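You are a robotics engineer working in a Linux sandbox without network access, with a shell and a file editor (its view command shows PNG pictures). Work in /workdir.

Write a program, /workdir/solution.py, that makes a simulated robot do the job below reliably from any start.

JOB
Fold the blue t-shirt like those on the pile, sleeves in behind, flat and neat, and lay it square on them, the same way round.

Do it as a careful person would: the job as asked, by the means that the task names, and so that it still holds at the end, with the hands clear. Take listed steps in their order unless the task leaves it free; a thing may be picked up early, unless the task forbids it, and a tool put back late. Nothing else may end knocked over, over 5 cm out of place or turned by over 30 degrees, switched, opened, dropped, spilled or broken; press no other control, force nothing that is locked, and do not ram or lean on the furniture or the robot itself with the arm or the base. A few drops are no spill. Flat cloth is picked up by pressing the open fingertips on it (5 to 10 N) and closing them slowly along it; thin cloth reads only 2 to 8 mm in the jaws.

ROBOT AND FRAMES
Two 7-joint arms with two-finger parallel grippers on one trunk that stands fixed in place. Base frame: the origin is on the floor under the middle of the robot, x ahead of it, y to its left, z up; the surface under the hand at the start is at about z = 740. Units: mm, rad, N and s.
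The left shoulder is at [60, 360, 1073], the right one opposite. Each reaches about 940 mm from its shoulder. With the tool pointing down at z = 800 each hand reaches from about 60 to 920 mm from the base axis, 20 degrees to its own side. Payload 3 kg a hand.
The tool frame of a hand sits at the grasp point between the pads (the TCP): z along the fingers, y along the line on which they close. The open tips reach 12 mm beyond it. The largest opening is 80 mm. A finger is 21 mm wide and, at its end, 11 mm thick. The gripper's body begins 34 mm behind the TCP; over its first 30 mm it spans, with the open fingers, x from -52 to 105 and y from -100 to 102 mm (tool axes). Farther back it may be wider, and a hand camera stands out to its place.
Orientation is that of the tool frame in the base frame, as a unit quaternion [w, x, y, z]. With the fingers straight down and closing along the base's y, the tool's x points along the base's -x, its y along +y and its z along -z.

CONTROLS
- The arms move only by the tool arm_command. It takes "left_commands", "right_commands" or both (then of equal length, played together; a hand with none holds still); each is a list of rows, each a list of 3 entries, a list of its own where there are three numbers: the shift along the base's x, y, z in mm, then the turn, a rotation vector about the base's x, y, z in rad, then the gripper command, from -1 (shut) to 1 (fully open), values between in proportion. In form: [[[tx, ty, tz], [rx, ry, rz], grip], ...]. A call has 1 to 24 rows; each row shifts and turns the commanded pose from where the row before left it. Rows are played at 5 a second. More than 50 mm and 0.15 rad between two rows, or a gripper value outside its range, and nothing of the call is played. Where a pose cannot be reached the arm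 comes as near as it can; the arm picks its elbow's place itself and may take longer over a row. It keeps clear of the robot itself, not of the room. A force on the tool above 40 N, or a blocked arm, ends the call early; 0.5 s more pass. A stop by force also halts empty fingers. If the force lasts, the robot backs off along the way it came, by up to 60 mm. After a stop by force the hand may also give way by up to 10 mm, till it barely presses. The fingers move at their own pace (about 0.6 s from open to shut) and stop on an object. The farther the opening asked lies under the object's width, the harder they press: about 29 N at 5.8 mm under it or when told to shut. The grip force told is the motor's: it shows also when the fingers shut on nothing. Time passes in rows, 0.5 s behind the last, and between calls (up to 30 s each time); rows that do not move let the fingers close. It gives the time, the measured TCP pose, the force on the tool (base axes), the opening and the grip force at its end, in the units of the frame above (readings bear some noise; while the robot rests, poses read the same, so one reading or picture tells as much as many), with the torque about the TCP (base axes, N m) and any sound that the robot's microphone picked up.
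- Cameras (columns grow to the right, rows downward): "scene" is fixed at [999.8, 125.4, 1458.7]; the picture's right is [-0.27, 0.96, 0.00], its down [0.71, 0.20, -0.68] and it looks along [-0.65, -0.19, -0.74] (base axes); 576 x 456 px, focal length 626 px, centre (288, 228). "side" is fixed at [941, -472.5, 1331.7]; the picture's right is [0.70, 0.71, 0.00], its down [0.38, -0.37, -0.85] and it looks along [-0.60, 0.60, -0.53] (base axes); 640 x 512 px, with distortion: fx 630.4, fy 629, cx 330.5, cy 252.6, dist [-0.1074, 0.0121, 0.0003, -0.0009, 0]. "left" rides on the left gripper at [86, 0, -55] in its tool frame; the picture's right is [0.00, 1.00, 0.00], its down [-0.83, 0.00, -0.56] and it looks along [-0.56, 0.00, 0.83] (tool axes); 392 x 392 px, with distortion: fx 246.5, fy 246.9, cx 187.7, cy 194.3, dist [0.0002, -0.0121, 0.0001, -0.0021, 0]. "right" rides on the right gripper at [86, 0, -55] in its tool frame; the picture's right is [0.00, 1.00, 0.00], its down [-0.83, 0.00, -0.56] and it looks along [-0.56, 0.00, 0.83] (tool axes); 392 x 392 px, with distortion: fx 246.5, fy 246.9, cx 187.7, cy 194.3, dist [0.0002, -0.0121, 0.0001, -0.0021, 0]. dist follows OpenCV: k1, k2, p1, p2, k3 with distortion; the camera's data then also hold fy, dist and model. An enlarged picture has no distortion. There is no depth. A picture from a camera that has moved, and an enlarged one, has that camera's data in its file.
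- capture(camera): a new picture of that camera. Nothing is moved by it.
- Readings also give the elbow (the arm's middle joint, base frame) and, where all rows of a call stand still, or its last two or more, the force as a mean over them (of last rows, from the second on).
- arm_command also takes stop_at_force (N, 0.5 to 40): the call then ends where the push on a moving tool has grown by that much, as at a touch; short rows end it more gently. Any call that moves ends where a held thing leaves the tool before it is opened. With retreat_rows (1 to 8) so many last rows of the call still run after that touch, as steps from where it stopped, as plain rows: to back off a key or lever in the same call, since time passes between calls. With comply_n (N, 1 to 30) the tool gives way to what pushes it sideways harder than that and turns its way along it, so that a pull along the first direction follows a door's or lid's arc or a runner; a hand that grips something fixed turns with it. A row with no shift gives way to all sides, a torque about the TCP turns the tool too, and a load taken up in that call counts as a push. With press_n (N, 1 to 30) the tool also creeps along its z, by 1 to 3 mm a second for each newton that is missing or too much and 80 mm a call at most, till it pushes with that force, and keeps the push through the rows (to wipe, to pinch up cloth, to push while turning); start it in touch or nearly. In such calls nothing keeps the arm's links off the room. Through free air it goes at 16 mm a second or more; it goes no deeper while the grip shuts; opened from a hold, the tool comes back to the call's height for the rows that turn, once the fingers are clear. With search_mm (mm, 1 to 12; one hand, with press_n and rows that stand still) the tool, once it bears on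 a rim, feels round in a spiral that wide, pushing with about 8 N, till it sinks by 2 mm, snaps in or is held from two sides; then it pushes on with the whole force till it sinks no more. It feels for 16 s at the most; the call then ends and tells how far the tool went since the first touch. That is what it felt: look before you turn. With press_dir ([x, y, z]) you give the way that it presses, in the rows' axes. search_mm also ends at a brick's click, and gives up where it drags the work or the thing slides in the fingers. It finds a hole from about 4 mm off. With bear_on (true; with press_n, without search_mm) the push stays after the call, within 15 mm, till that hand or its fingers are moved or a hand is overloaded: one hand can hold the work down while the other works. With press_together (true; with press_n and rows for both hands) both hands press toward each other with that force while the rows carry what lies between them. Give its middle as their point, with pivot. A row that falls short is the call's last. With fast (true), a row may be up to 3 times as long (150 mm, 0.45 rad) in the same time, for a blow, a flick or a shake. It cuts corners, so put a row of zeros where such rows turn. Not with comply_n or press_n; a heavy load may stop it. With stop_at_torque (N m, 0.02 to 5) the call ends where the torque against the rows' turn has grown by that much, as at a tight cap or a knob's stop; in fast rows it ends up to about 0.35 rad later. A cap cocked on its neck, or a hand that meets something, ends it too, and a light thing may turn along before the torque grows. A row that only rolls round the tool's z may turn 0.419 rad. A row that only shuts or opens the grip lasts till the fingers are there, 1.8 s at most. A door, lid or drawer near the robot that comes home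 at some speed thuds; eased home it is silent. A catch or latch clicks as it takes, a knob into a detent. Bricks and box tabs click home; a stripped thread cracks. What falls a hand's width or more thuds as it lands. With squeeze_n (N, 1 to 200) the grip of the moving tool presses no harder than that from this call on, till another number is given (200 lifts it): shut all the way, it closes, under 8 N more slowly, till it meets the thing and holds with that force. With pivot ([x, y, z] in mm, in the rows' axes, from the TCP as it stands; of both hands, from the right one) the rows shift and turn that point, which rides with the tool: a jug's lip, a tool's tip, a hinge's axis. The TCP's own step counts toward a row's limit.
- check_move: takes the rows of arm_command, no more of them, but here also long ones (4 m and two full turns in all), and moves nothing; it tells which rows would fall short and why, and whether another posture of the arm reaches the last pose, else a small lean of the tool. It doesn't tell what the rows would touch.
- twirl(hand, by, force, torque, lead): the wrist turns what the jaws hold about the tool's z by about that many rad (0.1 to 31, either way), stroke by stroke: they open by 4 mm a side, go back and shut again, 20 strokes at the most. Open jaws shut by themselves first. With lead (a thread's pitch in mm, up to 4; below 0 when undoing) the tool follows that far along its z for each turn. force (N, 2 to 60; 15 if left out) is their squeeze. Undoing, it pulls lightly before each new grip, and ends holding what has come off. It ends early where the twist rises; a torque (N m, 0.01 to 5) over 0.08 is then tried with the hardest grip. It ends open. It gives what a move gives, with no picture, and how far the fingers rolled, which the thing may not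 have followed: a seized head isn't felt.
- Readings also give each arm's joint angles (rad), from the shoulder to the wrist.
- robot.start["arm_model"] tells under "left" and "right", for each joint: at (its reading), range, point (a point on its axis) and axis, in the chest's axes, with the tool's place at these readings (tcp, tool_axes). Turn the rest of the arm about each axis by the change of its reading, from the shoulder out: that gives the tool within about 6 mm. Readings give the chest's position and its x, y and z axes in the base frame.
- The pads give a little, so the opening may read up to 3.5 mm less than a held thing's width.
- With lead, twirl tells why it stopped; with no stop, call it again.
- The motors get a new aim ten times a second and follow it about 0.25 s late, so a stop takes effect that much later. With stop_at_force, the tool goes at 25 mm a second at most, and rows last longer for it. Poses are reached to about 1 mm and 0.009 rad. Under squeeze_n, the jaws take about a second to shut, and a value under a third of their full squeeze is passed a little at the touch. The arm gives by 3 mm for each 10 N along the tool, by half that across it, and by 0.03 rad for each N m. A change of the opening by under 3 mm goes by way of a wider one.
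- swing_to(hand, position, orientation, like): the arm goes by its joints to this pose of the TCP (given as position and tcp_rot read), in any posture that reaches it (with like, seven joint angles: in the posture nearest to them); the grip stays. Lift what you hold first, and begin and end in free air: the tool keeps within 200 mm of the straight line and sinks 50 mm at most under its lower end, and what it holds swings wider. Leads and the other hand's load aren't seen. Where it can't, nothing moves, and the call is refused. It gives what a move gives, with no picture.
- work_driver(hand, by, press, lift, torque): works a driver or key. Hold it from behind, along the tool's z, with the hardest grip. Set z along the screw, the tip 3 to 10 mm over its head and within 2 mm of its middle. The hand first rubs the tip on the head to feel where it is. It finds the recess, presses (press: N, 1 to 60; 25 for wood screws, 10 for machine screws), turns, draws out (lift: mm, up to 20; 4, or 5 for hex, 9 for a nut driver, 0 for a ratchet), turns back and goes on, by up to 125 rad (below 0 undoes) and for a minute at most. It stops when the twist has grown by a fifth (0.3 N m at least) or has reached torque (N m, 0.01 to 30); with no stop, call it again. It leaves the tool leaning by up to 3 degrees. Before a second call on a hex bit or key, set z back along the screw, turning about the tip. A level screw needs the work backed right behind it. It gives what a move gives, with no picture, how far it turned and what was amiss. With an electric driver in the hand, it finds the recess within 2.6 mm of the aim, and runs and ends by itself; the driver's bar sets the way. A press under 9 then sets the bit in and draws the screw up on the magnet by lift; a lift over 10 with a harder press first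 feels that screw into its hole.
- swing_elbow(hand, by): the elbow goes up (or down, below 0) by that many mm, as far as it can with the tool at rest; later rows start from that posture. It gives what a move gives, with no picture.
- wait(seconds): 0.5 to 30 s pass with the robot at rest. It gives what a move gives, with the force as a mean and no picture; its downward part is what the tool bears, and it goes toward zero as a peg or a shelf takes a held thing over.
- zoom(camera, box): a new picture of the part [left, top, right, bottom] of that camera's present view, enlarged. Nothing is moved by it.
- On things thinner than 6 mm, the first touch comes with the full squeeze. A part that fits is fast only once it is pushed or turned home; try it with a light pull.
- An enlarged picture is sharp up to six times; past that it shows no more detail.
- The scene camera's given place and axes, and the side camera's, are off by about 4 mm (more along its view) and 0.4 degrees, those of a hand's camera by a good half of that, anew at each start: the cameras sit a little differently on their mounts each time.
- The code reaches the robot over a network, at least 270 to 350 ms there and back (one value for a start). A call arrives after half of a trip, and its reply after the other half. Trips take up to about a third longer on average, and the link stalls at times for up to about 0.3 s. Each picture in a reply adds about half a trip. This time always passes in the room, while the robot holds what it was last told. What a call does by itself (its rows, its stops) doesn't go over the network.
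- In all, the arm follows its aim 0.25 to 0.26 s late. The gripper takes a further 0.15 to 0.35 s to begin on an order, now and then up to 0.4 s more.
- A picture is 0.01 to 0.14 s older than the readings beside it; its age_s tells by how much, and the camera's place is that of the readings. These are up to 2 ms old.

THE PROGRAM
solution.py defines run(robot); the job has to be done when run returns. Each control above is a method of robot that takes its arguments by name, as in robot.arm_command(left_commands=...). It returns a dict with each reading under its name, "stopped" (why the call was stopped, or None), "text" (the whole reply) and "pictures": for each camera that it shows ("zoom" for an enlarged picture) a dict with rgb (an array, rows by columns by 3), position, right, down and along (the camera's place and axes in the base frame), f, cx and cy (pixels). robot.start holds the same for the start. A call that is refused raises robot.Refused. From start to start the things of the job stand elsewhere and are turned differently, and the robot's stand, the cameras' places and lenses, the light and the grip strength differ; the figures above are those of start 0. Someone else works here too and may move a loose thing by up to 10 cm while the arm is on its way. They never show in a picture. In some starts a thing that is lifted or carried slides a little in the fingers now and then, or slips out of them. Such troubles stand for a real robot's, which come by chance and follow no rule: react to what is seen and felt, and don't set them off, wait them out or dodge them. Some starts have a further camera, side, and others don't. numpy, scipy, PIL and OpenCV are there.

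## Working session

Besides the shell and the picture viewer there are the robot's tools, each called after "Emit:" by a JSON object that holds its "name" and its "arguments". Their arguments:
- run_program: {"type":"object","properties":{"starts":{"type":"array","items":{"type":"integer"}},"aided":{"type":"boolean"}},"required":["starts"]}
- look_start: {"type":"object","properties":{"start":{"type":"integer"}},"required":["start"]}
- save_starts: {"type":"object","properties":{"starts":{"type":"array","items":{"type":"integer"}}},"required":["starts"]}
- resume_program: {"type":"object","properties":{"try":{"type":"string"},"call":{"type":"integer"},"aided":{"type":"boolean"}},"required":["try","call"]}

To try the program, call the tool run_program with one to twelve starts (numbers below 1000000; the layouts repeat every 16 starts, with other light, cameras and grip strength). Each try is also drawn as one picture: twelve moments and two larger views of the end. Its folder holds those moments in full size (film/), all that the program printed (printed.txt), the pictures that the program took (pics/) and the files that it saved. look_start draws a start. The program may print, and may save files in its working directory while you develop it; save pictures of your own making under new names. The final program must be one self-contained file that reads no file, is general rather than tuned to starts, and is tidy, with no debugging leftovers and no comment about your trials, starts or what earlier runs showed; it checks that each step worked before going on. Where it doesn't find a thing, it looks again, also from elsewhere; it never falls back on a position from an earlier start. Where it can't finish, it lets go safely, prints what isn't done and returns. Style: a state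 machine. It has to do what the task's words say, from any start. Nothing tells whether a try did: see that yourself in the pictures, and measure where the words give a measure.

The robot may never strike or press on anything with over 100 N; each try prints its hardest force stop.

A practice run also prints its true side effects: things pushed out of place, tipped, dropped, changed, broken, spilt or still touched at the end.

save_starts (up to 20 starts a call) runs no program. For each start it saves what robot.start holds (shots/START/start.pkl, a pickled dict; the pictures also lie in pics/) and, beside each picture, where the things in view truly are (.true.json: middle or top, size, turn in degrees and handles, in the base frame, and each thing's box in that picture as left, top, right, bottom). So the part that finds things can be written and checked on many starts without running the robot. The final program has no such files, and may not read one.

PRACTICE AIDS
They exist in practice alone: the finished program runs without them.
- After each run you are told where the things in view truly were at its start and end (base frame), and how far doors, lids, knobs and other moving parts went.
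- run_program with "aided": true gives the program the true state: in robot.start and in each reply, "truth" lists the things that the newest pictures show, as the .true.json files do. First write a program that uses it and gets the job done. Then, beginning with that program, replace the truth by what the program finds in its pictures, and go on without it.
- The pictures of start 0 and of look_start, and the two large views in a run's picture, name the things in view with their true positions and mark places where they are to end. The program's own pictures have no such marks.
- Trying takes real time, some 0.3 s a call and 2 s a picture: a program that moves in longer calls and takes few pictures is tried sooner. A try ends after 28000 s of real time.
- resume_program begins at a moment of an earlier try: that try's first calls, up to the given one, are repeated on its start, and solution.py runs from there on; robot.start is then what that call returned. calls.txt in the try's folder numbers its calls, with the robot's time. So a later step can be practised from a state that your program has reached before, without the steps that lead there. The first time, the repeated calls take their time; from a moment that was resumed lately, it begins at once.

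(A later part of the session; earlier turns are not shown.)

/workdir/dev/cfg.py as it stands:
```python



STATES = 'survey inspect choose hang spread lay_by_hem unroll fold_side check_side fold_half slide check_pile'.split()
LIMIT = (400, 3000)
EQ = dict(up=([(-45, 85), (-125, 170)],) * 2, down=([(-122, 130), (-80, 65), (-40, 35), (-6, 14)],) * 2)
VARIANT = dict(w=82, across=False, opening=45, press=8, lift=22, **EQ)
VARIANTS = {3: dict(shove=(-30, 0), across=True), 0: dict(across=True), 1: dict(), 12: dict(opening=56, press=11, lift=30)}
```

View /workdir/pics/m.jpg

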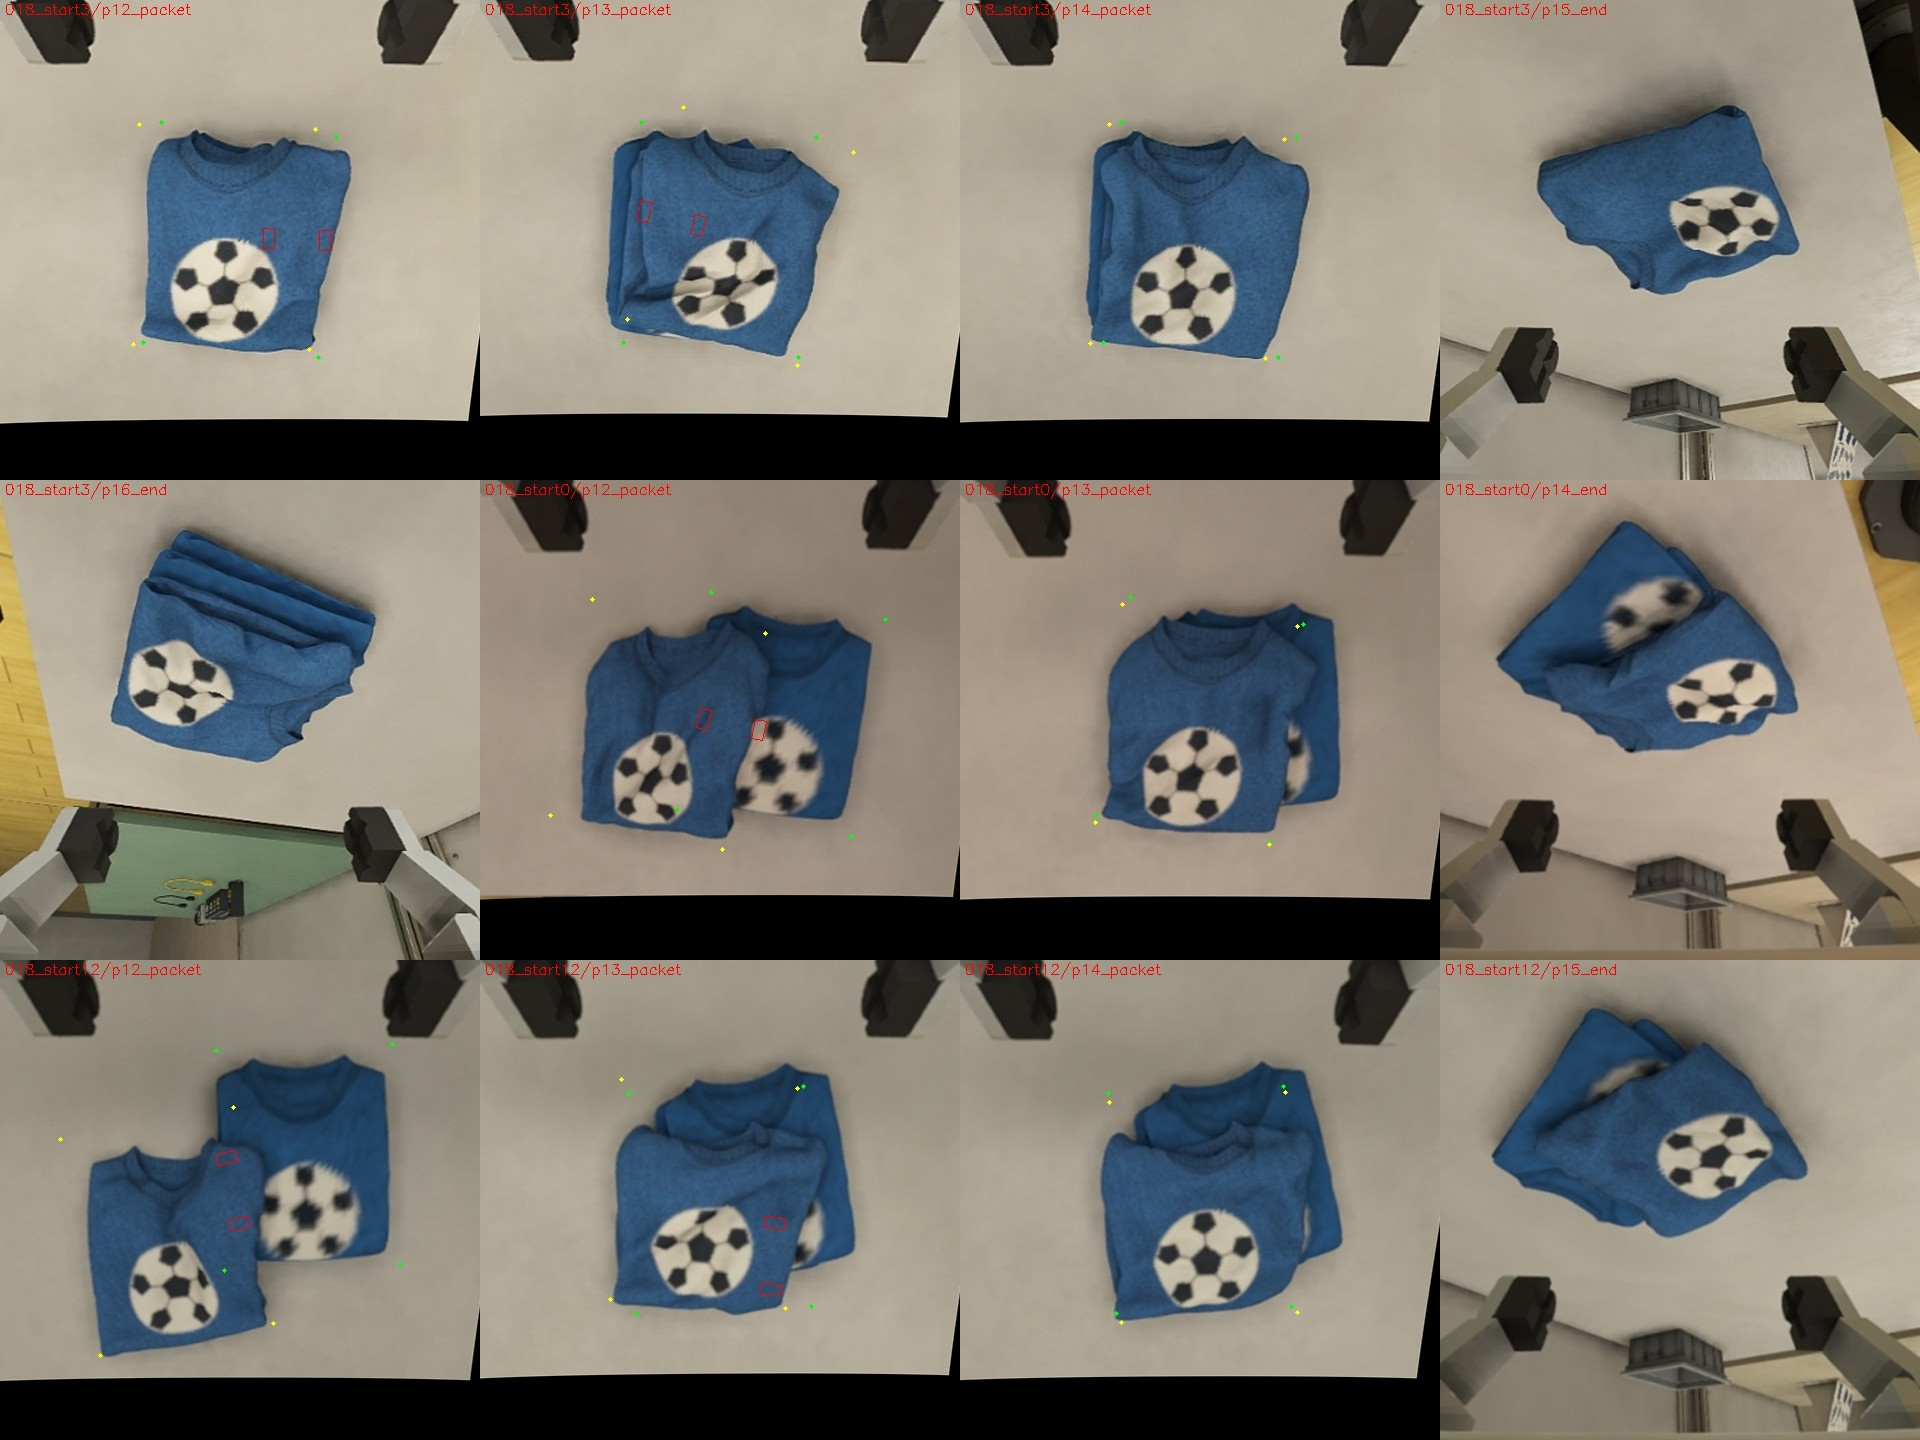

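```bash
cd /workdir; wc -l src/*.py dev/cfg.py dev/wrap.py; cat src/a_geom.py src/c_arms.py
```

```text
  119 src/a_geom.py
  256 src/b_see.py
  163 src/c_arms.py
  448 src/d_job.py
    8 dev/cfg.py
  114 dev/wrap.py
 1108 total
"""Fold the loose t-shirt like those on the pile and lay it square on them.

Lengths are in mm and angles in degrees, in the robot's base frame. Cloth is
measured in top views: a camera picture projected onto a level plane.
"""
import cv2
import numpy as np
from scipy import ndimage as ndi
from scipy.optimize import minimize
from scipy.spatial.transform import Rotation

HANDS = ('left', 'right')
SIDE = {'left': 1, 'right': -1}
SHOULDER = {'left': np.array([60., 360., 1073.]), 'right': np.array([60., -360., 1073.])}
CAMERA_IN_TOOL = np.array([86., 0., -55.])
STRETCH = 698.             # the farthest that a wrist goes from its shoulder
TIP = 12.                  # fingertips beyond the TCP
TABLE = 740.
FLOOR = TABLE + TIP        # TCP height with the fingertips on the table

SHIRT_LENGTH = 425.
SHIRT_WIDTH = 310.
PRINT_RADIUS = 54.
HEM, CREASE, COLLAR = -269., -62., 154.    # along the shirt, from the middle of its print
PRINT_TO_MIDDLE = 58.      # on a folded shirt
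FOLDED_WIDTH = 176.
FOLDED_LENGTH = 219.
FOLDED_HEIGHT = 21.


# ---------------------------------------------------------------- geometry

def norm(v):
    return np.linalg.norm(v, axis=-1)


def unit(v):
    return np.asarray(v, float) / (np.linalg.norm(v) + 1e-9)


def left_of(v):
    return np.array([-v[1], v[0]])


def heading(v):
    return np.degrees(np.arctan2(v[1], v[0]))


def direction(angle):
    return np.array([np.cos(np.radians(angle)), np.sin(np.radians(angle))])


def wrap(angle, period=360.):
    return (angle + period / 2) % period - period / 2


def at(xy, z):
    return np.array([xy[0], xy[1], z], float)


def tool(yaw=0., pitch=0.):
    """Fingers down. At yaw 0 they close along y, with the camera on the robot's side."""
    return Rotation.from_euler('ZY', [yaw, pitch + 180], degrees=True)


def lean(rot, toward, angle):
    """Tilt the tool so that the fingertips point toward a level direction."""
    d = unit(toward[:2])
    return Rotation.from_rotvec(np.radians(angle) * np.array([d[1], -d[0], 0.])) * rot


def stretch_of(hand, pos, rot):
    """Distance from the shoulder to the wrist for a pose of the TCP."""
    fingers = rot.apply([0, 0, 1])
    d = pos - 207 * fingers - SHOULDER[hand]
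    along = d @ fingers
    return np.hypot(along, norm(d - along * fingers) - 88)


def reaching(hand, pos, rot, most=65):
    """The pose, leaned away from the shoulder as far as the arm's length demands."""
    pos = np.asarray(pos, float)
    for angle in range(0, most + 1):
        leaned = lean(rot, pos - SHOULDER[hand], angle)
        if stretch_of(hand, pos, leaned) < STRETCH:
            break
    return pos, leaned


def in_reach(hand, xy):
    return 330 < norm(xy - SHOULDER[hand][:2]) < 835


def easy_yaw(hand, xy, yaw):
    """Of the two yaws with the same closing line, the one that suits the wrist."""
    home = heading(xy - SHOULDER[hand][:2]) / 2 - 25 * SIDE[hand]
    return home + wrap(yaw - home, 180)


def camera_pose(pos, pitch, yaw=0.):
    rot = tool(yaw, pitch)
    return np.asarray(pos, float) - rot.apply(CAMERA_IN_TOOL), rot


class Frame:
    """Level coordinates: u to the left of an axis, v along it."""

    def __init__(self, origin, up):
        self.origin, self.up = np.asarray(origin, float), unit(up)
        self.left = left_of(self.up)
        self.yaw = heading(self.up)

    def xy(self, u, v):
        return self.origin + np.multiply.outer(u, self.left) + np.multiply.outer(v, self.up)

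    def uv(self, xy):
        return (xy - self.origin) @ self.left, (xy - self.origin) @ self.up


# ------------------------------------------------------------------ motion

class Trouble(Exception):
    """A step did not go as planned."""


def hands_apart(a, b):
    """Whether the bodies of two grippers at these poses keep clear of each other."""
    low, high = np.array([-52., -100., -115.]), np.array([105., 102., -34.])
    shell = np.array(np.meshgrid(*np.linspace(low, high, 5).T)).reshape(3, -1).T
    for (p, r), (q, s) in ((a, b), (b, a)):
        points = s.inv().apply(p + r.apply(shell) - q)
        if np.any(np.all((points > low - 8) & (points < high + 8), axis=1)):
            return False
    return True


class Arms:
    """Both arms. A route maps each hand that moves to its list of poses (position, rotation)."""

    def __init__(self, robot):
        self.robot, self.reading = robot, robot.start
        self.pose, self.grip = {}, {hand: 1. for hand in HANDS}
        for hand in HANDS:
            self.sync(hand)

    def sync(self, hand):
        w, x, y, z = self.reading[hand + '_tcp_rot']
        self.pose[hand] = np.array(self.reading[hand + '_position'], float), Rotation.from_quat([x, y, z, w])

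    def holds(self, hand):
        return self.grip[hand] == -1 and self.reading[hand + '_gripper_width'] > .8

    def push(self, hand):
        return self.reading[hand + '_ft_force'][2]

    def picture(self, hand, box=None):
        if box is None:
            return self.robot.capture(camera=hand)['pictures'][hand]
        return self.robot.zoom(camera=hand, box=[int(b) for b in box])['pictures']['zoom']

    def rows(self, route, step, turn):
        rows, now = {hand: [] for hand in route}, dict(self.pose)
        for poses in zip(*route.values()):
            legs = {hand: (pos - now[hand][0], (rot * now[hand][1].inv()).as_rotvec())
                    for hand, (pos, rot) in zip(route, poses)}
            count = max(int(np.ceil(max(norm(s) / step, norm(t) / turn, 1))) for s, t in legs.values())
            for hand, (shift, twist) in legs.items():
                rows[hand] += [[(shift / count).tolist(), (twist / count).tolist(), self.grip[hand]]] * count
            now.update(zip(route, poses))
        return rows

    def can(self, route):
        """Whether the arms reach every pose of a route without meeting each other."""
        if len(route) == 2 and not all(hands_apart(*poses) for poses in zip(*route.values())):
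            return False
        rows = self.rows(route, 2000., 3.)
        try:
            reply = self.robot.check_move(**{hand + '_commands': r for hand, r in rows.items()})
        except self.robot.Refused:
            return False
        return 'fall short' not in reply['text']

    def play(self, rows, **options):
        """Play up to 24 rows. An early end is a Trouble, unless it is the touch asked for."""
        self.reading = self.robot.arm_command(**{hand + '_commands': r for hand, r in rows.items()}, **options)
        stopped = self.reading['stopped']
        short = any('out of reach' in key for key in self.reading)
        for hand in rows:
            pos, rot = self.pose[hand]
            for shift, twist, _ in rows[hand]:
                pos, rot = pos + shift, Rotation.from_rotvec(twist) * rot
            self.pose[hand] = pos, rot
            if stopped or short or norm(pos - self.reading[hand + '_position']) > 25:
                self.sync(hand)
        if short:
            raise Trouble('a pose was out of reach')
        if stopped and not ('stop_at_force' in options and 'as much as was asked' in stopped):
            raise Trouble(stopped)

    def move(self, route, step=45.):
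        """Follow a route, at most `step` mm a row."""
        fast = step > 48
        rows = self.rows(route, step, .3 if fast else .14)
        for first in range(0, len(next(iter(rows.values()))), 24):
            self.play({hand: r[first:first + 24] for hand, r in rows.items()}, **({'fast': True} if fast else {}))

    def raised(self, hand, z):
        pos, rot = self.pose[hand]
        return reaching(hand, at(pos, max(pos[2], z)), rot)

    def travel(self, goals):
        """Take empty hands to new poses through the free air over the table."""
        for hand in goals:
            self.grip[hand] = 1.
        route = {hand: [self.raised(hand, TABLE + 120), goal] for hand, goal in goals.items()}
        try:
            self.move(route, 100)
            astray = [hand for hand in goals if abs(self.reading[hand + '_joint angles'][2]) > 1.]
        except Trouble:
            astray = goals
        for hand in astray:
            self.swing(hand, *goals[hand])

    def swing(self, hand, pos, rot):
        """Go to a pose by the joints, into the posture with the elbow up."""
        x, y, z, w = rot.as_quat()
        bearing, yaw = heading(pos - SHOULDER[hand]), heading(rot.apply([0, 1, 0])) - 90
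        roll = wrap(SIDE[hand] * (yaw - bearing) + 45) - 45
        like = [-SIDE[hand] * np.radians(bearing), .2, 0., 2., 0., 1.1, np.radians(roll)]
        try:
            self.reading = self.robot.swing_to(hand=hand, position=pos.tolist(), orientation=[w, x, y, z], like=like)
        except self.robot.Refused as refusal:
            raise Trouble(str(refusal)) from None
        self.sync(hand)

    def approach(self, grips):
        """The route from here to just above the poses of a pinch."""
        return {hand: [reaching(hand, at(pos, np.clip(self.pose[hand][0][2], pos[2] + 110, 950)), rot),
                       (pos + [0, 0, 47], rot)] for hand, (pos, rot) in grips.items()}

    def pinch(self, grips, opening):
        """Press the open fingertips on the cloth and close them along it."""
        for hand in grips:
            self.grip[hand] = opening / 40 - 1
        self.move(self.approach(grips), 100)
        self.move({hand: [(pos + [0, 0, dz], rot) for dz in (19, 7, 2, 0)] for hand, (pos, rot) in grips.items()})
        rows = {}
        for hand in grips:
            self.grip[hand] = -1.
            ease = max(0., self.push(hand) - 9) * .3
            rows[hand] = [[[0, 0, ease], [0, 0, 0], -1.], [[0, 0, 0], [0, 0, 0], -1.], [[0, 0, 8], [0, 0, 0], -1.]]
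        self.play(rows)
        self.check_hold(grips)

    def press_pinch(self, hand, pose, opening):
        """A pinch on a surface whose height is found by touch, from a pose just above it."""
        self.grip[hand] = opening / 40 - 1
        self.move({hand: self.approach({hand: pose})[hand] + [pose]}, 100)
        self.play({hand: [[[0, 0, 0], [0, 0, 0], self.grip[hand]]] * 8}, press_n=VARIANT['press'])
        self.sync(hand)
        self.grip[hand] = -1.
        self.play({hand: [[[0, 0, dz], [0, 0, 0], -1.] for dz in (0, 0, 8)]})
        self.check_hold([hand])

    def check_hold(self, hands):
        if not all(self.holds(hand) for hand in hands):
            raise Trouble('no cloth in the fingers')

    def pull_taut(self, most):
        """Move the hands apart along y until the cloth between them is straight."""
        self.play({hand: [[[0, 5 * SIDE[hand], 0], [0, 0, 0], -1.]] * int(most / 10) for hand in HANDS},
                  stop_at_force=2.5)
        self.check_hold(HANDS)
        return self.pose['left'][0][1] - self.pose['right'][0][1] - 6

    def release(self, hands, opening=36):
        grip = opening / 40 - 1
        for hand in hands:
            self.grip[hand] = grip
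        self.play({hand: [[[0, 0, dz], [0, 0, 0], grip] for dz in (0, 15, 30)] for hand in hands})
```

```bash
cd /workdir; cat src/d_job.py
```

```text
# ----------------------------------------------------------------- the job

PARK = {hand: (np.array([520., 520. * SIDE[hand], 1030.]), tool()) for hand in HANDS}
PINCH = FLOOR + 1.3        # TCP height at which the fingertips press on thin cloth
MOST_STEPS = 60


def other(hand):
    return 'right' if hand == 'left' else 'left'


def viewpoint(hand, centre, height):
    """A pose from which a hand's camera looks down on a place as steeply as the arm allows."""
    for pitch in range(22, -21, -2):
        back = 1.15 * height * np.tan(np.radians(23 - pitch))
        pose = camera_pose([max(centre[0] - back, 330), centre[1], TABLE + height], pitch)
        if stretch_of(hand, *pose) < 680:
            break
    return pose


class Job:
    """A state machine: each state does one step and returns the next state."""

    def __init__(self, robot):
        self.arms = Arms(robot)
        self.pile = self.cloth = self.frame = None
        self.near = self.far = self.centre_y = None
        self.laid = None
        self.tip, self.side = None, 1
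        self.starts = self.strokes = self.slides = 0
        self.undone = 'the shirt is not folded'

    def run(self):
        state = self.survey
        for _ in range(MOST_STEPS):
            try:
                state = state()
            except Trouble as trouble:
                state = self.recover(trouble)
            if state is None:
                return
        self.give_up()

    # ---- looking

    def top_view(self, hand, centre, height, z=TABLE + 6, res=2.):
        self.arms.travel({hand: viewpoint(hand, centre, height), other(hand): PARK[other(hand)]})
        return TopView(self.arms.picture(hand), centre, .3 * height * res + 120, z, res)

    def sharp_view(self, hand, coarse, points):
        """An enlarged top view of the part of the present picture that holds these points."""
        col, row = project(coarse.pic, np.c_[points, np.full(len(points), coarse.z)])
        size = len(coarse.pic['rgb'])
        half = min(max(np.ptp(col), np.ptp(row)) / 2 + 10, size / 2)
        middle = np.clip([col.min() + col.max(), row.min() + row.max()], 2 * half, 2 * (size - half)) / 2
        pic = self.arms.picture(hand, np.r_[middle - half, middle + half])
        return TopView(pic, (points.min(0) + points.max(0)) / 2, np.ptp(points, axis=0).max() / 2 + 30, coarse.z)

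    def look(self, centre=None, height=560., z=TABLE + 6):
        """Find the shirt, from elsewhere if it is not wholly in the first picture."""
        middle = np.array([self.near + 200, self.centre_y])
        places = [middle if centre is None else centre, middle, middle + [0, -400], middle + [0, 300]]
        for _ in range(7):
            if not places:
                break
            place = places.pop(0)
            hand = 'left' if place[1] > -60 else 'right'
            view = self.top_view(hand, place, height, z)
            cloth = Cloth.find(view, self.pile)
            height = 600.
            if cloth and cloth.whole():
                self.cloth = Cloth.find(self.sharp_view(hand, view, cloth.outline), self.pile) or cloth
                return self.cloth
            if cloth:
                places.insert(0, (cloth.points.min(0) + cloth.points.max(0)) / 2)
        raise Trouble('the shirt is not in sight')

    def look_at_pile(self):
        view = self.top_view('right', self.pile.origin, 400., self.pile.top - 2, 1.)
        pile = find_pile(view)
        if pile.score < .6:
            raise Trouble('the pile is not in sight')
        self.pile = Pile(pile.origin, pile.up, self.pile.top, pile.score)

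    # ---- states: finding things

    def survey(self):
        """Find the pile, the table's near edge and the free depth behind it."""
        arms, top = self.arms, TABLE + 2 * FOLDED_HEIGHT
        places = {'left': [400, 200, 1330], 'right': [400, -340, 1330]}
        pics = []
        for pitch in (22, 2):
            arms.travel({hand: camera_pose(places[hand], pitch) for hand in HANDS})
            pics += [arms.picture(hand) for hand in HANDS]
        piles = [find_pile(TopView(pic, pic['position'][:2] + [150, 0], 520, top - 4, 2.)) for pic in pics]
        pile = max(piles, key=lambda p: p.score)
        if pile.score < .6:
            raise Trouble('the pile is not in sight')
        self.pile = Pile(pile.origin, pile.up, top, pile.score)
        runs = []
        for pic, way in ((pics[0], -1.), (pics[2], 1.)):
            view = TopView(pic, [600, 150], 600, TABLE, 2.)
            blue = ndi.binary_dilation(ndi.binary_fill_holes(view.blue), iterations=16)
            start = np.array([pile.origin[0], 130.])
            runs.append(start[0] + way * free_run(view, start, np.array([way, 0]), np.arange(-200, 200, 8.), blue))
        self.edge = np.nanmedian(runs[0]) - 10
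        self.far = np.nanpercentile(np.r_[runs[1], 1200], 10) - 40
        self.near = max(self.edge + 70, 370)
        self.centre_y = np.clip(pile.origin[1] + 390, 0, 180)
        blue = view.grid[view.blue & ~view.silhouette(self.pile.corners(30))]
        self.look(np.median(blue, axis=0) if len(blue) else None, 400.)
        return self.choose

    def inspect(self):
        self.look()
        return self.choose

    def choose(self):
        """Decide from the last look how to get the shirt flat, face up, with its hem toward the robot."""
        cloth, laid, self.laid = self.cloth, self.laid, None
        self.frame = self.flat_frame()
        if self.frame:
            hem = cloth.extent(self.frame, across=(-120, 120))[2]
            turned_up = hem > HEM + 14 and self.frame.xy(0, hem)[0] > self.edge + 6
            if turned_up and self.strokes < 3:
                return self.unroll
            self.side = 1
            return self.fold_side
        self.strokes = 0
        hem = cloth.hem() if cloth.area > 70e3 else None
        if hem is not None:
            self.up = left_of(unit(hem[1] - hem[0]))
            self.tips = hem if cloth.print_area() > 40 else hem[::-1]
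            if self.tips[0][1] < self.tips[1][1] - 30:
                self.tip, self.side = self.tips[0], 1
                return self.hang
            if self.up[0] < .5:
                return self.lay_by_hem
            self.tips, self.drop = (cloth.extreme([.3, 1]), cloth.extreme([.3, -1])), 355.
            return self.spread
        if laid == 'spread' and cloth.area > 70e3:
            tip = cloth.extreme([1, 0])
            ends = cloth.extreme([-.3, 1]), cloth.extreme([-.3, -1])
            end = max(ends, key=lambda e: norm(e - tip))
            self.tips, self.drop = (tip, cloth.extreme(unit(end - tip))), 355.
            return self.spread
        if laid == 'hang':
            self.tip, self.side = cloth.farthest_from(self.let_go_at), -self.side
            self.tips, self.drop = (self.tip, cloth.farthest_from(self.tip)), 330.
            return self.spread if norm(self.tips[0] - self.tips[1]) > 400 else self.hang
        if laid == 'hem' and cloth.area > 110e3 and cloth.print_area() < 40:
            self.tip, self.side = cloth.extreme([-1, -.6]), 1
            return self.hang
        tips = [t for t in cloth.sewn_corners() if any(in_reach(hand, t) for hand in HANDS)][:3]
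        self.tip, self.side = tips[self.starts % len(tips)] if tips else cloth.extreme([-1, 0]), 1
        self.starts += 1
        return self.hang

    def flat_frame(self):
        """The frame of the shirt if it lies flat and face up at the work place, else None."""
        cloth = self.cloth
        ball = find_print(cloth.view, Frame([self.near + 200, self.centre_y], [1, 0]), 110)
        frame = ball and cloth.axis(ball, (-200, -60), (SHIRT_WIDTH / 2, -SHIRT_WIDTH / 2))
        if frame and cloth.area > 115e3 and abs(frame.yaw) < 20:
            _, _, hem, collar = cloth.extent(frame)
            if hem < HEM + 60 and abs(collar - COLLAR) < 18:
                return frame
        return None

    # ---- states: spreading the shirt

    def hang(self):
        """Hang the shirt from one tip and lay it out as a strip, so that the opposite tip comes free."""
        arms, side = self.arms, self.side
        grip, way = self.cloth.grip_at(self.tip, 18)
        hand = 'left' if side > 0 else 'right'
        if not 330 < norm(grip - SHOULDER[hand][:2]) < 790:
            hand = min(HANDS, key=lambda h: abs(norm(grip - SHOULDER[h][:2]) - 560))
        arms.travel({other(hand): PARK[other(hand)]})
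        rot = tool(easy_yaw(hand, grip, heading(way)))
        arms.pinch({hand: reaching(hand, at(grip, PINCH), rot, 20)}, 45)
        x = max(self.edge + 170, 450)
        start, end = self.centre_y - 200 * side, self.centre_y + 270 * side
        top = np.array([x, start, TABLE + 550])
        arms.move({hand: [reaching(hand, p, rot) for p in ((at(grip, TABLE + 120) + top) / 2, top)]}, 90)
        path = [(x, start + 30 * side, TABLE + 480), (x, start + 190 * side, TABLE + 340),
                (x, end - 50 * side, TABLE + 60), (x, end, TABLE + 28)]
        arms.move({hand: [reaching(hand, p, rot) for p in path]}, 60)
        arms.release([hand])
        self.laid, self.let_go_at = 'hang', np.array([x, end])
        return self.inspect

    def pair(self, half, rots, path):
        """The route of both hands side by side through points (x, z, forward lean)."""
        return {hand: [reaching(hand, [x, self.centre_y + SIDE[hand] * half, z], lean(rots[hand], [1, 0], tilt))
                       for x, z, tilt in path] for hand in HANDS}

    def first_feasible(self, plans):
        """The first of the plans (pinch poses, route with the cloth) that the arms can follow, or None."""
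        for grips, carry in plans:
            route = self.arms.approach(grips)
            if self.arms.can({hand: route[hand] + [grips[hand]] + carry[hand] for hand in grips}):
                return grips, carry
        return None

    def spread(self):
        """Take two tips, pull the shirt taut between them and lay it down toward the robot."""
        arms, drop = self.arms, self.drop
        tips = dict(zip(HANDS, sorted(self.tips, key=lambda t: -t[1])))
        found = {hand: self.cloth.grip_at(tips[hand], 16) for hand in HANDS}
        span = found['left'][0] - found['right'][0]
        near = max(self.near, 388)
        start = min(near + drop + 20, self.far)

        def plans():
            for turns in ((0, 0), (-30, 30), (30, -30), (-60, 60), (60, -60)):
                grips, rots = {}, {}
                for (hand, (grip, way)), turn in zip(found.items(), turns):
                    yaw = easy_yaw(hand, grip, heading(way) + turn)
                    grips[hand] = reaching(hand, at(grip, PINCH), tool(yaw), 20)
                    rots[hand] = tool(SIDE[hand] * np.clip(SIDE[hand] * (yaw + 90 - heading(span)), -110, 40))
                middle = (found['left'][0][0] + found['right'][0][0] + 2 * start) / 4
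                self.rots = rots
                yield grips, self.pair(norm(span) / 2, rots, [(middle, TABLE + .6 * drop, 0), (start, TABLE + drop + 40, 0)])

        plan = self.first_feasible(plans())
        if plan is None:
            self.tip, self.side = tips['left'], 1
            return self.hang
        arms.pinch(plan[0], 45)
        arms.move(plan[1], 75)
        half = arms.pull_taut(min(160, 560 - norm(span))) / 2
        path = [(start - 10, TABLE + drop - 20, 0), (near + 60, TABLE + 55, 0), (near, TABLE + 28, 0)]
        arms.move(self.pair(half, self.rots, path), 55)
        arms.release(HANDS)
        self.laid = 'spread'
        return self.inspect

    def lay_by_hem(self):
        """Hang the shirt from the corners of its hem and draw it flat over the table."""
        arms, length = self.arms, SHIRT_LENGTH - 5
        along = unit(self.tips[0] - self.tips[1])
        points = {hand: tip - 13 * SIDE[hand] * along + 8 * self.up for hand, tip in zip(HANDS, self.tips)}
        rot = tool(heading(along) - 90)
        grips = {hand: reaching(hand, at(points[hand], PINCH), rot, 15) for hand in HANDS}
        rots = dict.fromkeys(HANDS, tool())
        start = min(self.near + length + 70, self.far, 930)
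        middle = (points['left'][0] + points['right'][0]) / 2
        lift = self.pair(norm(points['left'] - points['right']) / 2, rots,
                         [(middle, TABLE + .6 * length, 0), (start, TABLE + length + 50, 20)])
        if not self.first_feasible([(grips, lift)]):
            self.tip, self.side = self.tips[0], 1
            return self.hang
        arms.pinch(grips, 40)
        arms.move(lift, 75)
        half = arms.pull_taut(70) / 2
        path = [(start - 45, TABLE + length - 45, 20), (self.near + length - 65, TABLE + length - 60, 15),
                (self.near + 55, TABLE + 55, 5), (self.near, TABLE + 26, 0)]
        arms.move(self.pair(half, rots, path), 55)
        arms.release(HANDS)
        self.laid = 'hem'
        return self.inspect

    def unroll(self):
        """Stroke the turned-up hem flat with the open fingertips."""
        arms, frame = self.arms, self.frame
        _, _, bend, _ = self.cloth.extent(frame, across=(-120, 120))
        rot = tool(frame.yaw)
        stroke = ((62, 8), (-35, 8)) if self.strokes == 0 else ((62, 5), (28, 5), (8, 12), (-15, 14), (-40, 8))
        self.strokes += 1
        route = {hand: [(at(frame.xy(112 * SIDE[hand], bend + dv), FLOOR + dz), rot) for dv, dz in stroke] for hand in HANDS}
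        for hand in HANDS:
            arms.grip[hand] = .25
        arms.move(arms.approach({hand: route[hand][0] for hand in HANDS}), 100)
        arms.move({hand: [(route[hand][0][0] + [0, 0, 10], rot)] + route[hand] for hand in HANDS}, 16)
        arms.release(HANDS, 50)
        return self.inspect

    def at_hang(self):
        pass

    # ---- states: folding

    def fold_side(self):
        """Lift the shirt along one crease and lay it down again on the side that hangs from it."""
        arms, cloth, frame, side = self.arms, self.cloth, self.frame, self.side
        far = 'left' if side > 0 else 'right'
        near = other(far)
        w = side * VARIANT['w']
        _, _, hem, top = cloth.extent(frame, across=(w - 8, w + 8))
        points = {near: frame.xy(w, hem + 17), far: frame.xy(w, top - 20)}
        rot = tool(frame.yaw)
        length = norm(points[far] - points[near])

        def route(path):
            poses = {near: [], far: []}
            for a, b in path:
                short = length - np.sqrt(length ** 2 - norm(np.subtract(a, b)) ** 2)
                for hand, (du, dz), dv in ((near, a, 0), (far, b, -short)):
                    poses[hand].append(reaching(hand, at(points[hand] + side * du * frame.left + dv * frame.up, PINCH + dz), rot, 30))
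            return poses

        grips = {h: reaching(h, at(p, PINCH), rot, 20) for h, p in points.items()}
        up, down = (route(list(zip(*VARIANT[key]))) for key in ('up', 'down'))
        arms.travel({far: PARK[far], near: arms.approach(grips)[near][0]})
        arms.can({h: arms.approach(grips)[h] + [grips[h]] + up[h] + down[h] for h in HANDS})
        arms.pinch(grips, 40)
        arms.move(up, 48)
        self.at_hang()
        arms.move(down, 35)
        arms.release(HANDS)
        return self.check_side

    def check_side(self):
        cloth = self.look(z=TABLE + 8)
        ball = find_print(cloth.view, self.frame, 80)
        if ball is None:
            raise Trouble('the print is not in sight')
        if self.side > 0:
            edges = cloth.axis(ball, (-200, -60), (FOLDED_WIDTH / 2, -SHIRT_WIDTH / 2))
            self.frame = Frame(ball.origin, (edges or ball).up)
            self.side = -1
            return self.fold_side
        self.frame = cloth.axis(ball, (-230, 110), (FOLDED_WIDTH / 2, -FOLDED_WIDTH / 2)) or ball
        return self.fold_half

    def on_crease(self, frame, v, z, tilt):
        """Both hands side by side across the shirt, leaned away from each other."""
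        return {hand: reaching(hand, at(frame.xy(SIDE[hand] * 63, v), z),
                               lean(tool(frame.yaw - 90 * SIDE[hand]), -SIDE[hand] * frame.left, tilt), 46)
                for hand in HANDS}

    def fold_half(self):
        """Lift the shirt across its middle, so that its halves hang together, and lay it on the pile."""
        arms, frame = self.arms, self.frame
        self.look_at_pile()
        pile = self.pile

        def carry(spot, tilt):
            lifted = Frame(frame.xy(0, CREASE + 90), frame.up)
            above = Frame(spot.xy(0, 108), spot.up)
            between = [Frame(lifted.origin + f * (above.origin - lifted.origin), lifted.up + f * (above.up - lifted.up))
                       for f in (.33, .67, 1)]
            stations = [(frame, CREASE + 30, PINCH + 110), (lifted, 0, PINCH + 235)]
            stations += [(place, 0, pile.top + 240) for place in between]
            stations += [(spot, v, pile.top + h) for v, h in ((105, 200), (25, 125), (-60, 48), (-87, 28))]
            poses = [self.on_crease(*station, tilt) for station in stations]
            return {hand: [pose[hand] for pose in poses] for hand in HANDS}

        def plans():
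            offsets = [(u, -v) for u in range(0, 141, 10) for v in range(0, u + 1, 10)]
            offsets.sort(key=lambda uv: uv[0] - 2 * uv[1])
            tried = 0
            for self.offset in offsets:
                spot = Frame(pile.xy(*self.offset), pile.up)
                ends = [self.on_crease(spot, v, pile.top + h, 12)['left'] for v, h in ((108, 240), (105, 200), (-87, 28))]
                if all(stretch_of('left', *pose) < STRETCH for pose in ends) and tried < 6:
                    tried += 1
                    for tilt in (19, 12):
                        yield self.on_crease(frame, CREASE, PINCH + 2, tilt), carry(spot, tilt)

        arms.travel(PARK)
        plan = self.first_feasible(plans())
        if plan is None:
            raise Trouble('the pile is out of reach')
        arms.pinch(plan[0], 50)
        arms.move({hand: route[:5] for hand, route in plan[1].items()}, 48)
        self.at_hang()
        arms.move({hand: route[5:] for hand, route in plan[1].items()}, 35)
        arms.release(HANDS, 36)
        self.packet = Frame(pile.xy(*self.offset), pile.up)
        return self.check_pile

    def check_pile(self):
        """See how the folded shirt lies on the pile."""
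        pile = self.pile
        view = self.top_view('right', (pile.origin + self.packet.origin) / 2, 400., pile.top + 14, 1.)
        ball = find_print(view, Frame(self.packet.xy(0, -PRINT_TO_MIDDLE), self.packet.up), 45)
        if ball:
            self.packet = Frame(ball.xy(0, PRINT_TO_MIDDLE - 4), ball.up)
        self.seen_packet(view, ball)
        if self.slides == 0 and VARIANT.get('shove'):
            self.pile = Pile(pile.xy(*VARIANT['shove']), pile.up, pile.top)
        square = norm(self.packet.origin - self.pile.origin) < 14 and abs(wrap(self.packet.yaw - pile.yaw)) < 6
        return self.finish if square or self.slides >= 3 else self.slide

    def seen_packet(self, view, ball):
        pass

    def slide(self):
        """Pinch the folded shirt at the edge that has to lead, and draw it square onto the pile."""
        arms, packet, pile = self.arms, self.packet, self.pile
        self.slides += 1
        half_u, half_v = FOLDED_WIDTH / 2 - 16, FOLDED_LENGTH / 2 - 22
        rim = [(side * half_u, v) for side in (1, -1) for v in np.linspace(-half_v, half_v - 15, 12)]
        rim += [(u, -half_v) for u in np.linspace(-half_u, half_u, 9)]

        def miss(uv):
            """What is left of the turn after a pull at this point; a push counts as worse."""
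            arm = packet.xy(*uv) - packet.origin
            point, shift, turn = packet.xy(*uv), pile.xy(*uv) - packet.xy(*uv), 0.
            for _ in range(10):
                lever = direction(heading(arm) + turn) * norm(arm)
                turn += np.degrees(left_of(lever) @ shift / 10 / (arm @ arm + 80 ** 2))
            return abs(wrap(packet.yaw + turn - pile.yaw)) + 20 * max(0., .6 - unit(arm) @ unit(shift))

        u, v = min(rim, key=miss)
        across = (v == -half_v) != VARIANT['across']
        rots = [tool(easy_yaw('right', packet.xy(u, v), f.yaw + (0 if across else 90))) for f in (packet,)]
        rots.append(Rotation.from_euler('z', wrap(pile.yaw - packet.yaw), degrees=True) * rots[0])
        arms.press_pinch('right', reaching('right', at(packet.xy(u, v), pile.top + TIP + 22), rots[0], 15), VARIANT['opening'])
        z = pile.top + TIP + VARIANT['lift']
        arms.move({'right': [(at(packet.xy(u, v), z), rots[0]), (at(pile.xy(u, v), z), rots[1]),
                             (at(pile.xy(u, v), pile.top + TIP + 10), rots[1])]}, 16)
        arms.release(['right'], VARIANT['opening'])
        self.packet = Frame(pile.origin, pile.up)
        return self.check_pile

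    # ---- states: the ends

    def finish(self):
        self.arms.travel(PARK)

    def let_go(self):
        """Put down whatever the hands hold, on the table, and open them."""
        arms = self.arms
        holding = [hand for hand in HANDS if arms.holds(hand)]
        high = [hand for hand in holding if arms.pose[hand][0][2] > TABLE + 70]
        if high:
            arms.move({hand: [reaching(hand, [self.near + 120, self.centre_y + 130 * SIDE[hand], TABLE + 60], arms.pose[hand][1])]
                       for hand in high}, 55)
        arms.release(HANDS)

    def recover(self, trouble):
        self.reason, self.laid = str(trouble), None
        try:
            self.let_go()
        except Trouble:
            pass
        return self.survey if self.near is None else self.inspect

    def give_up(self):
        print('Not done:', self.undone)


def run(robot):
    Job(robot).run()
```

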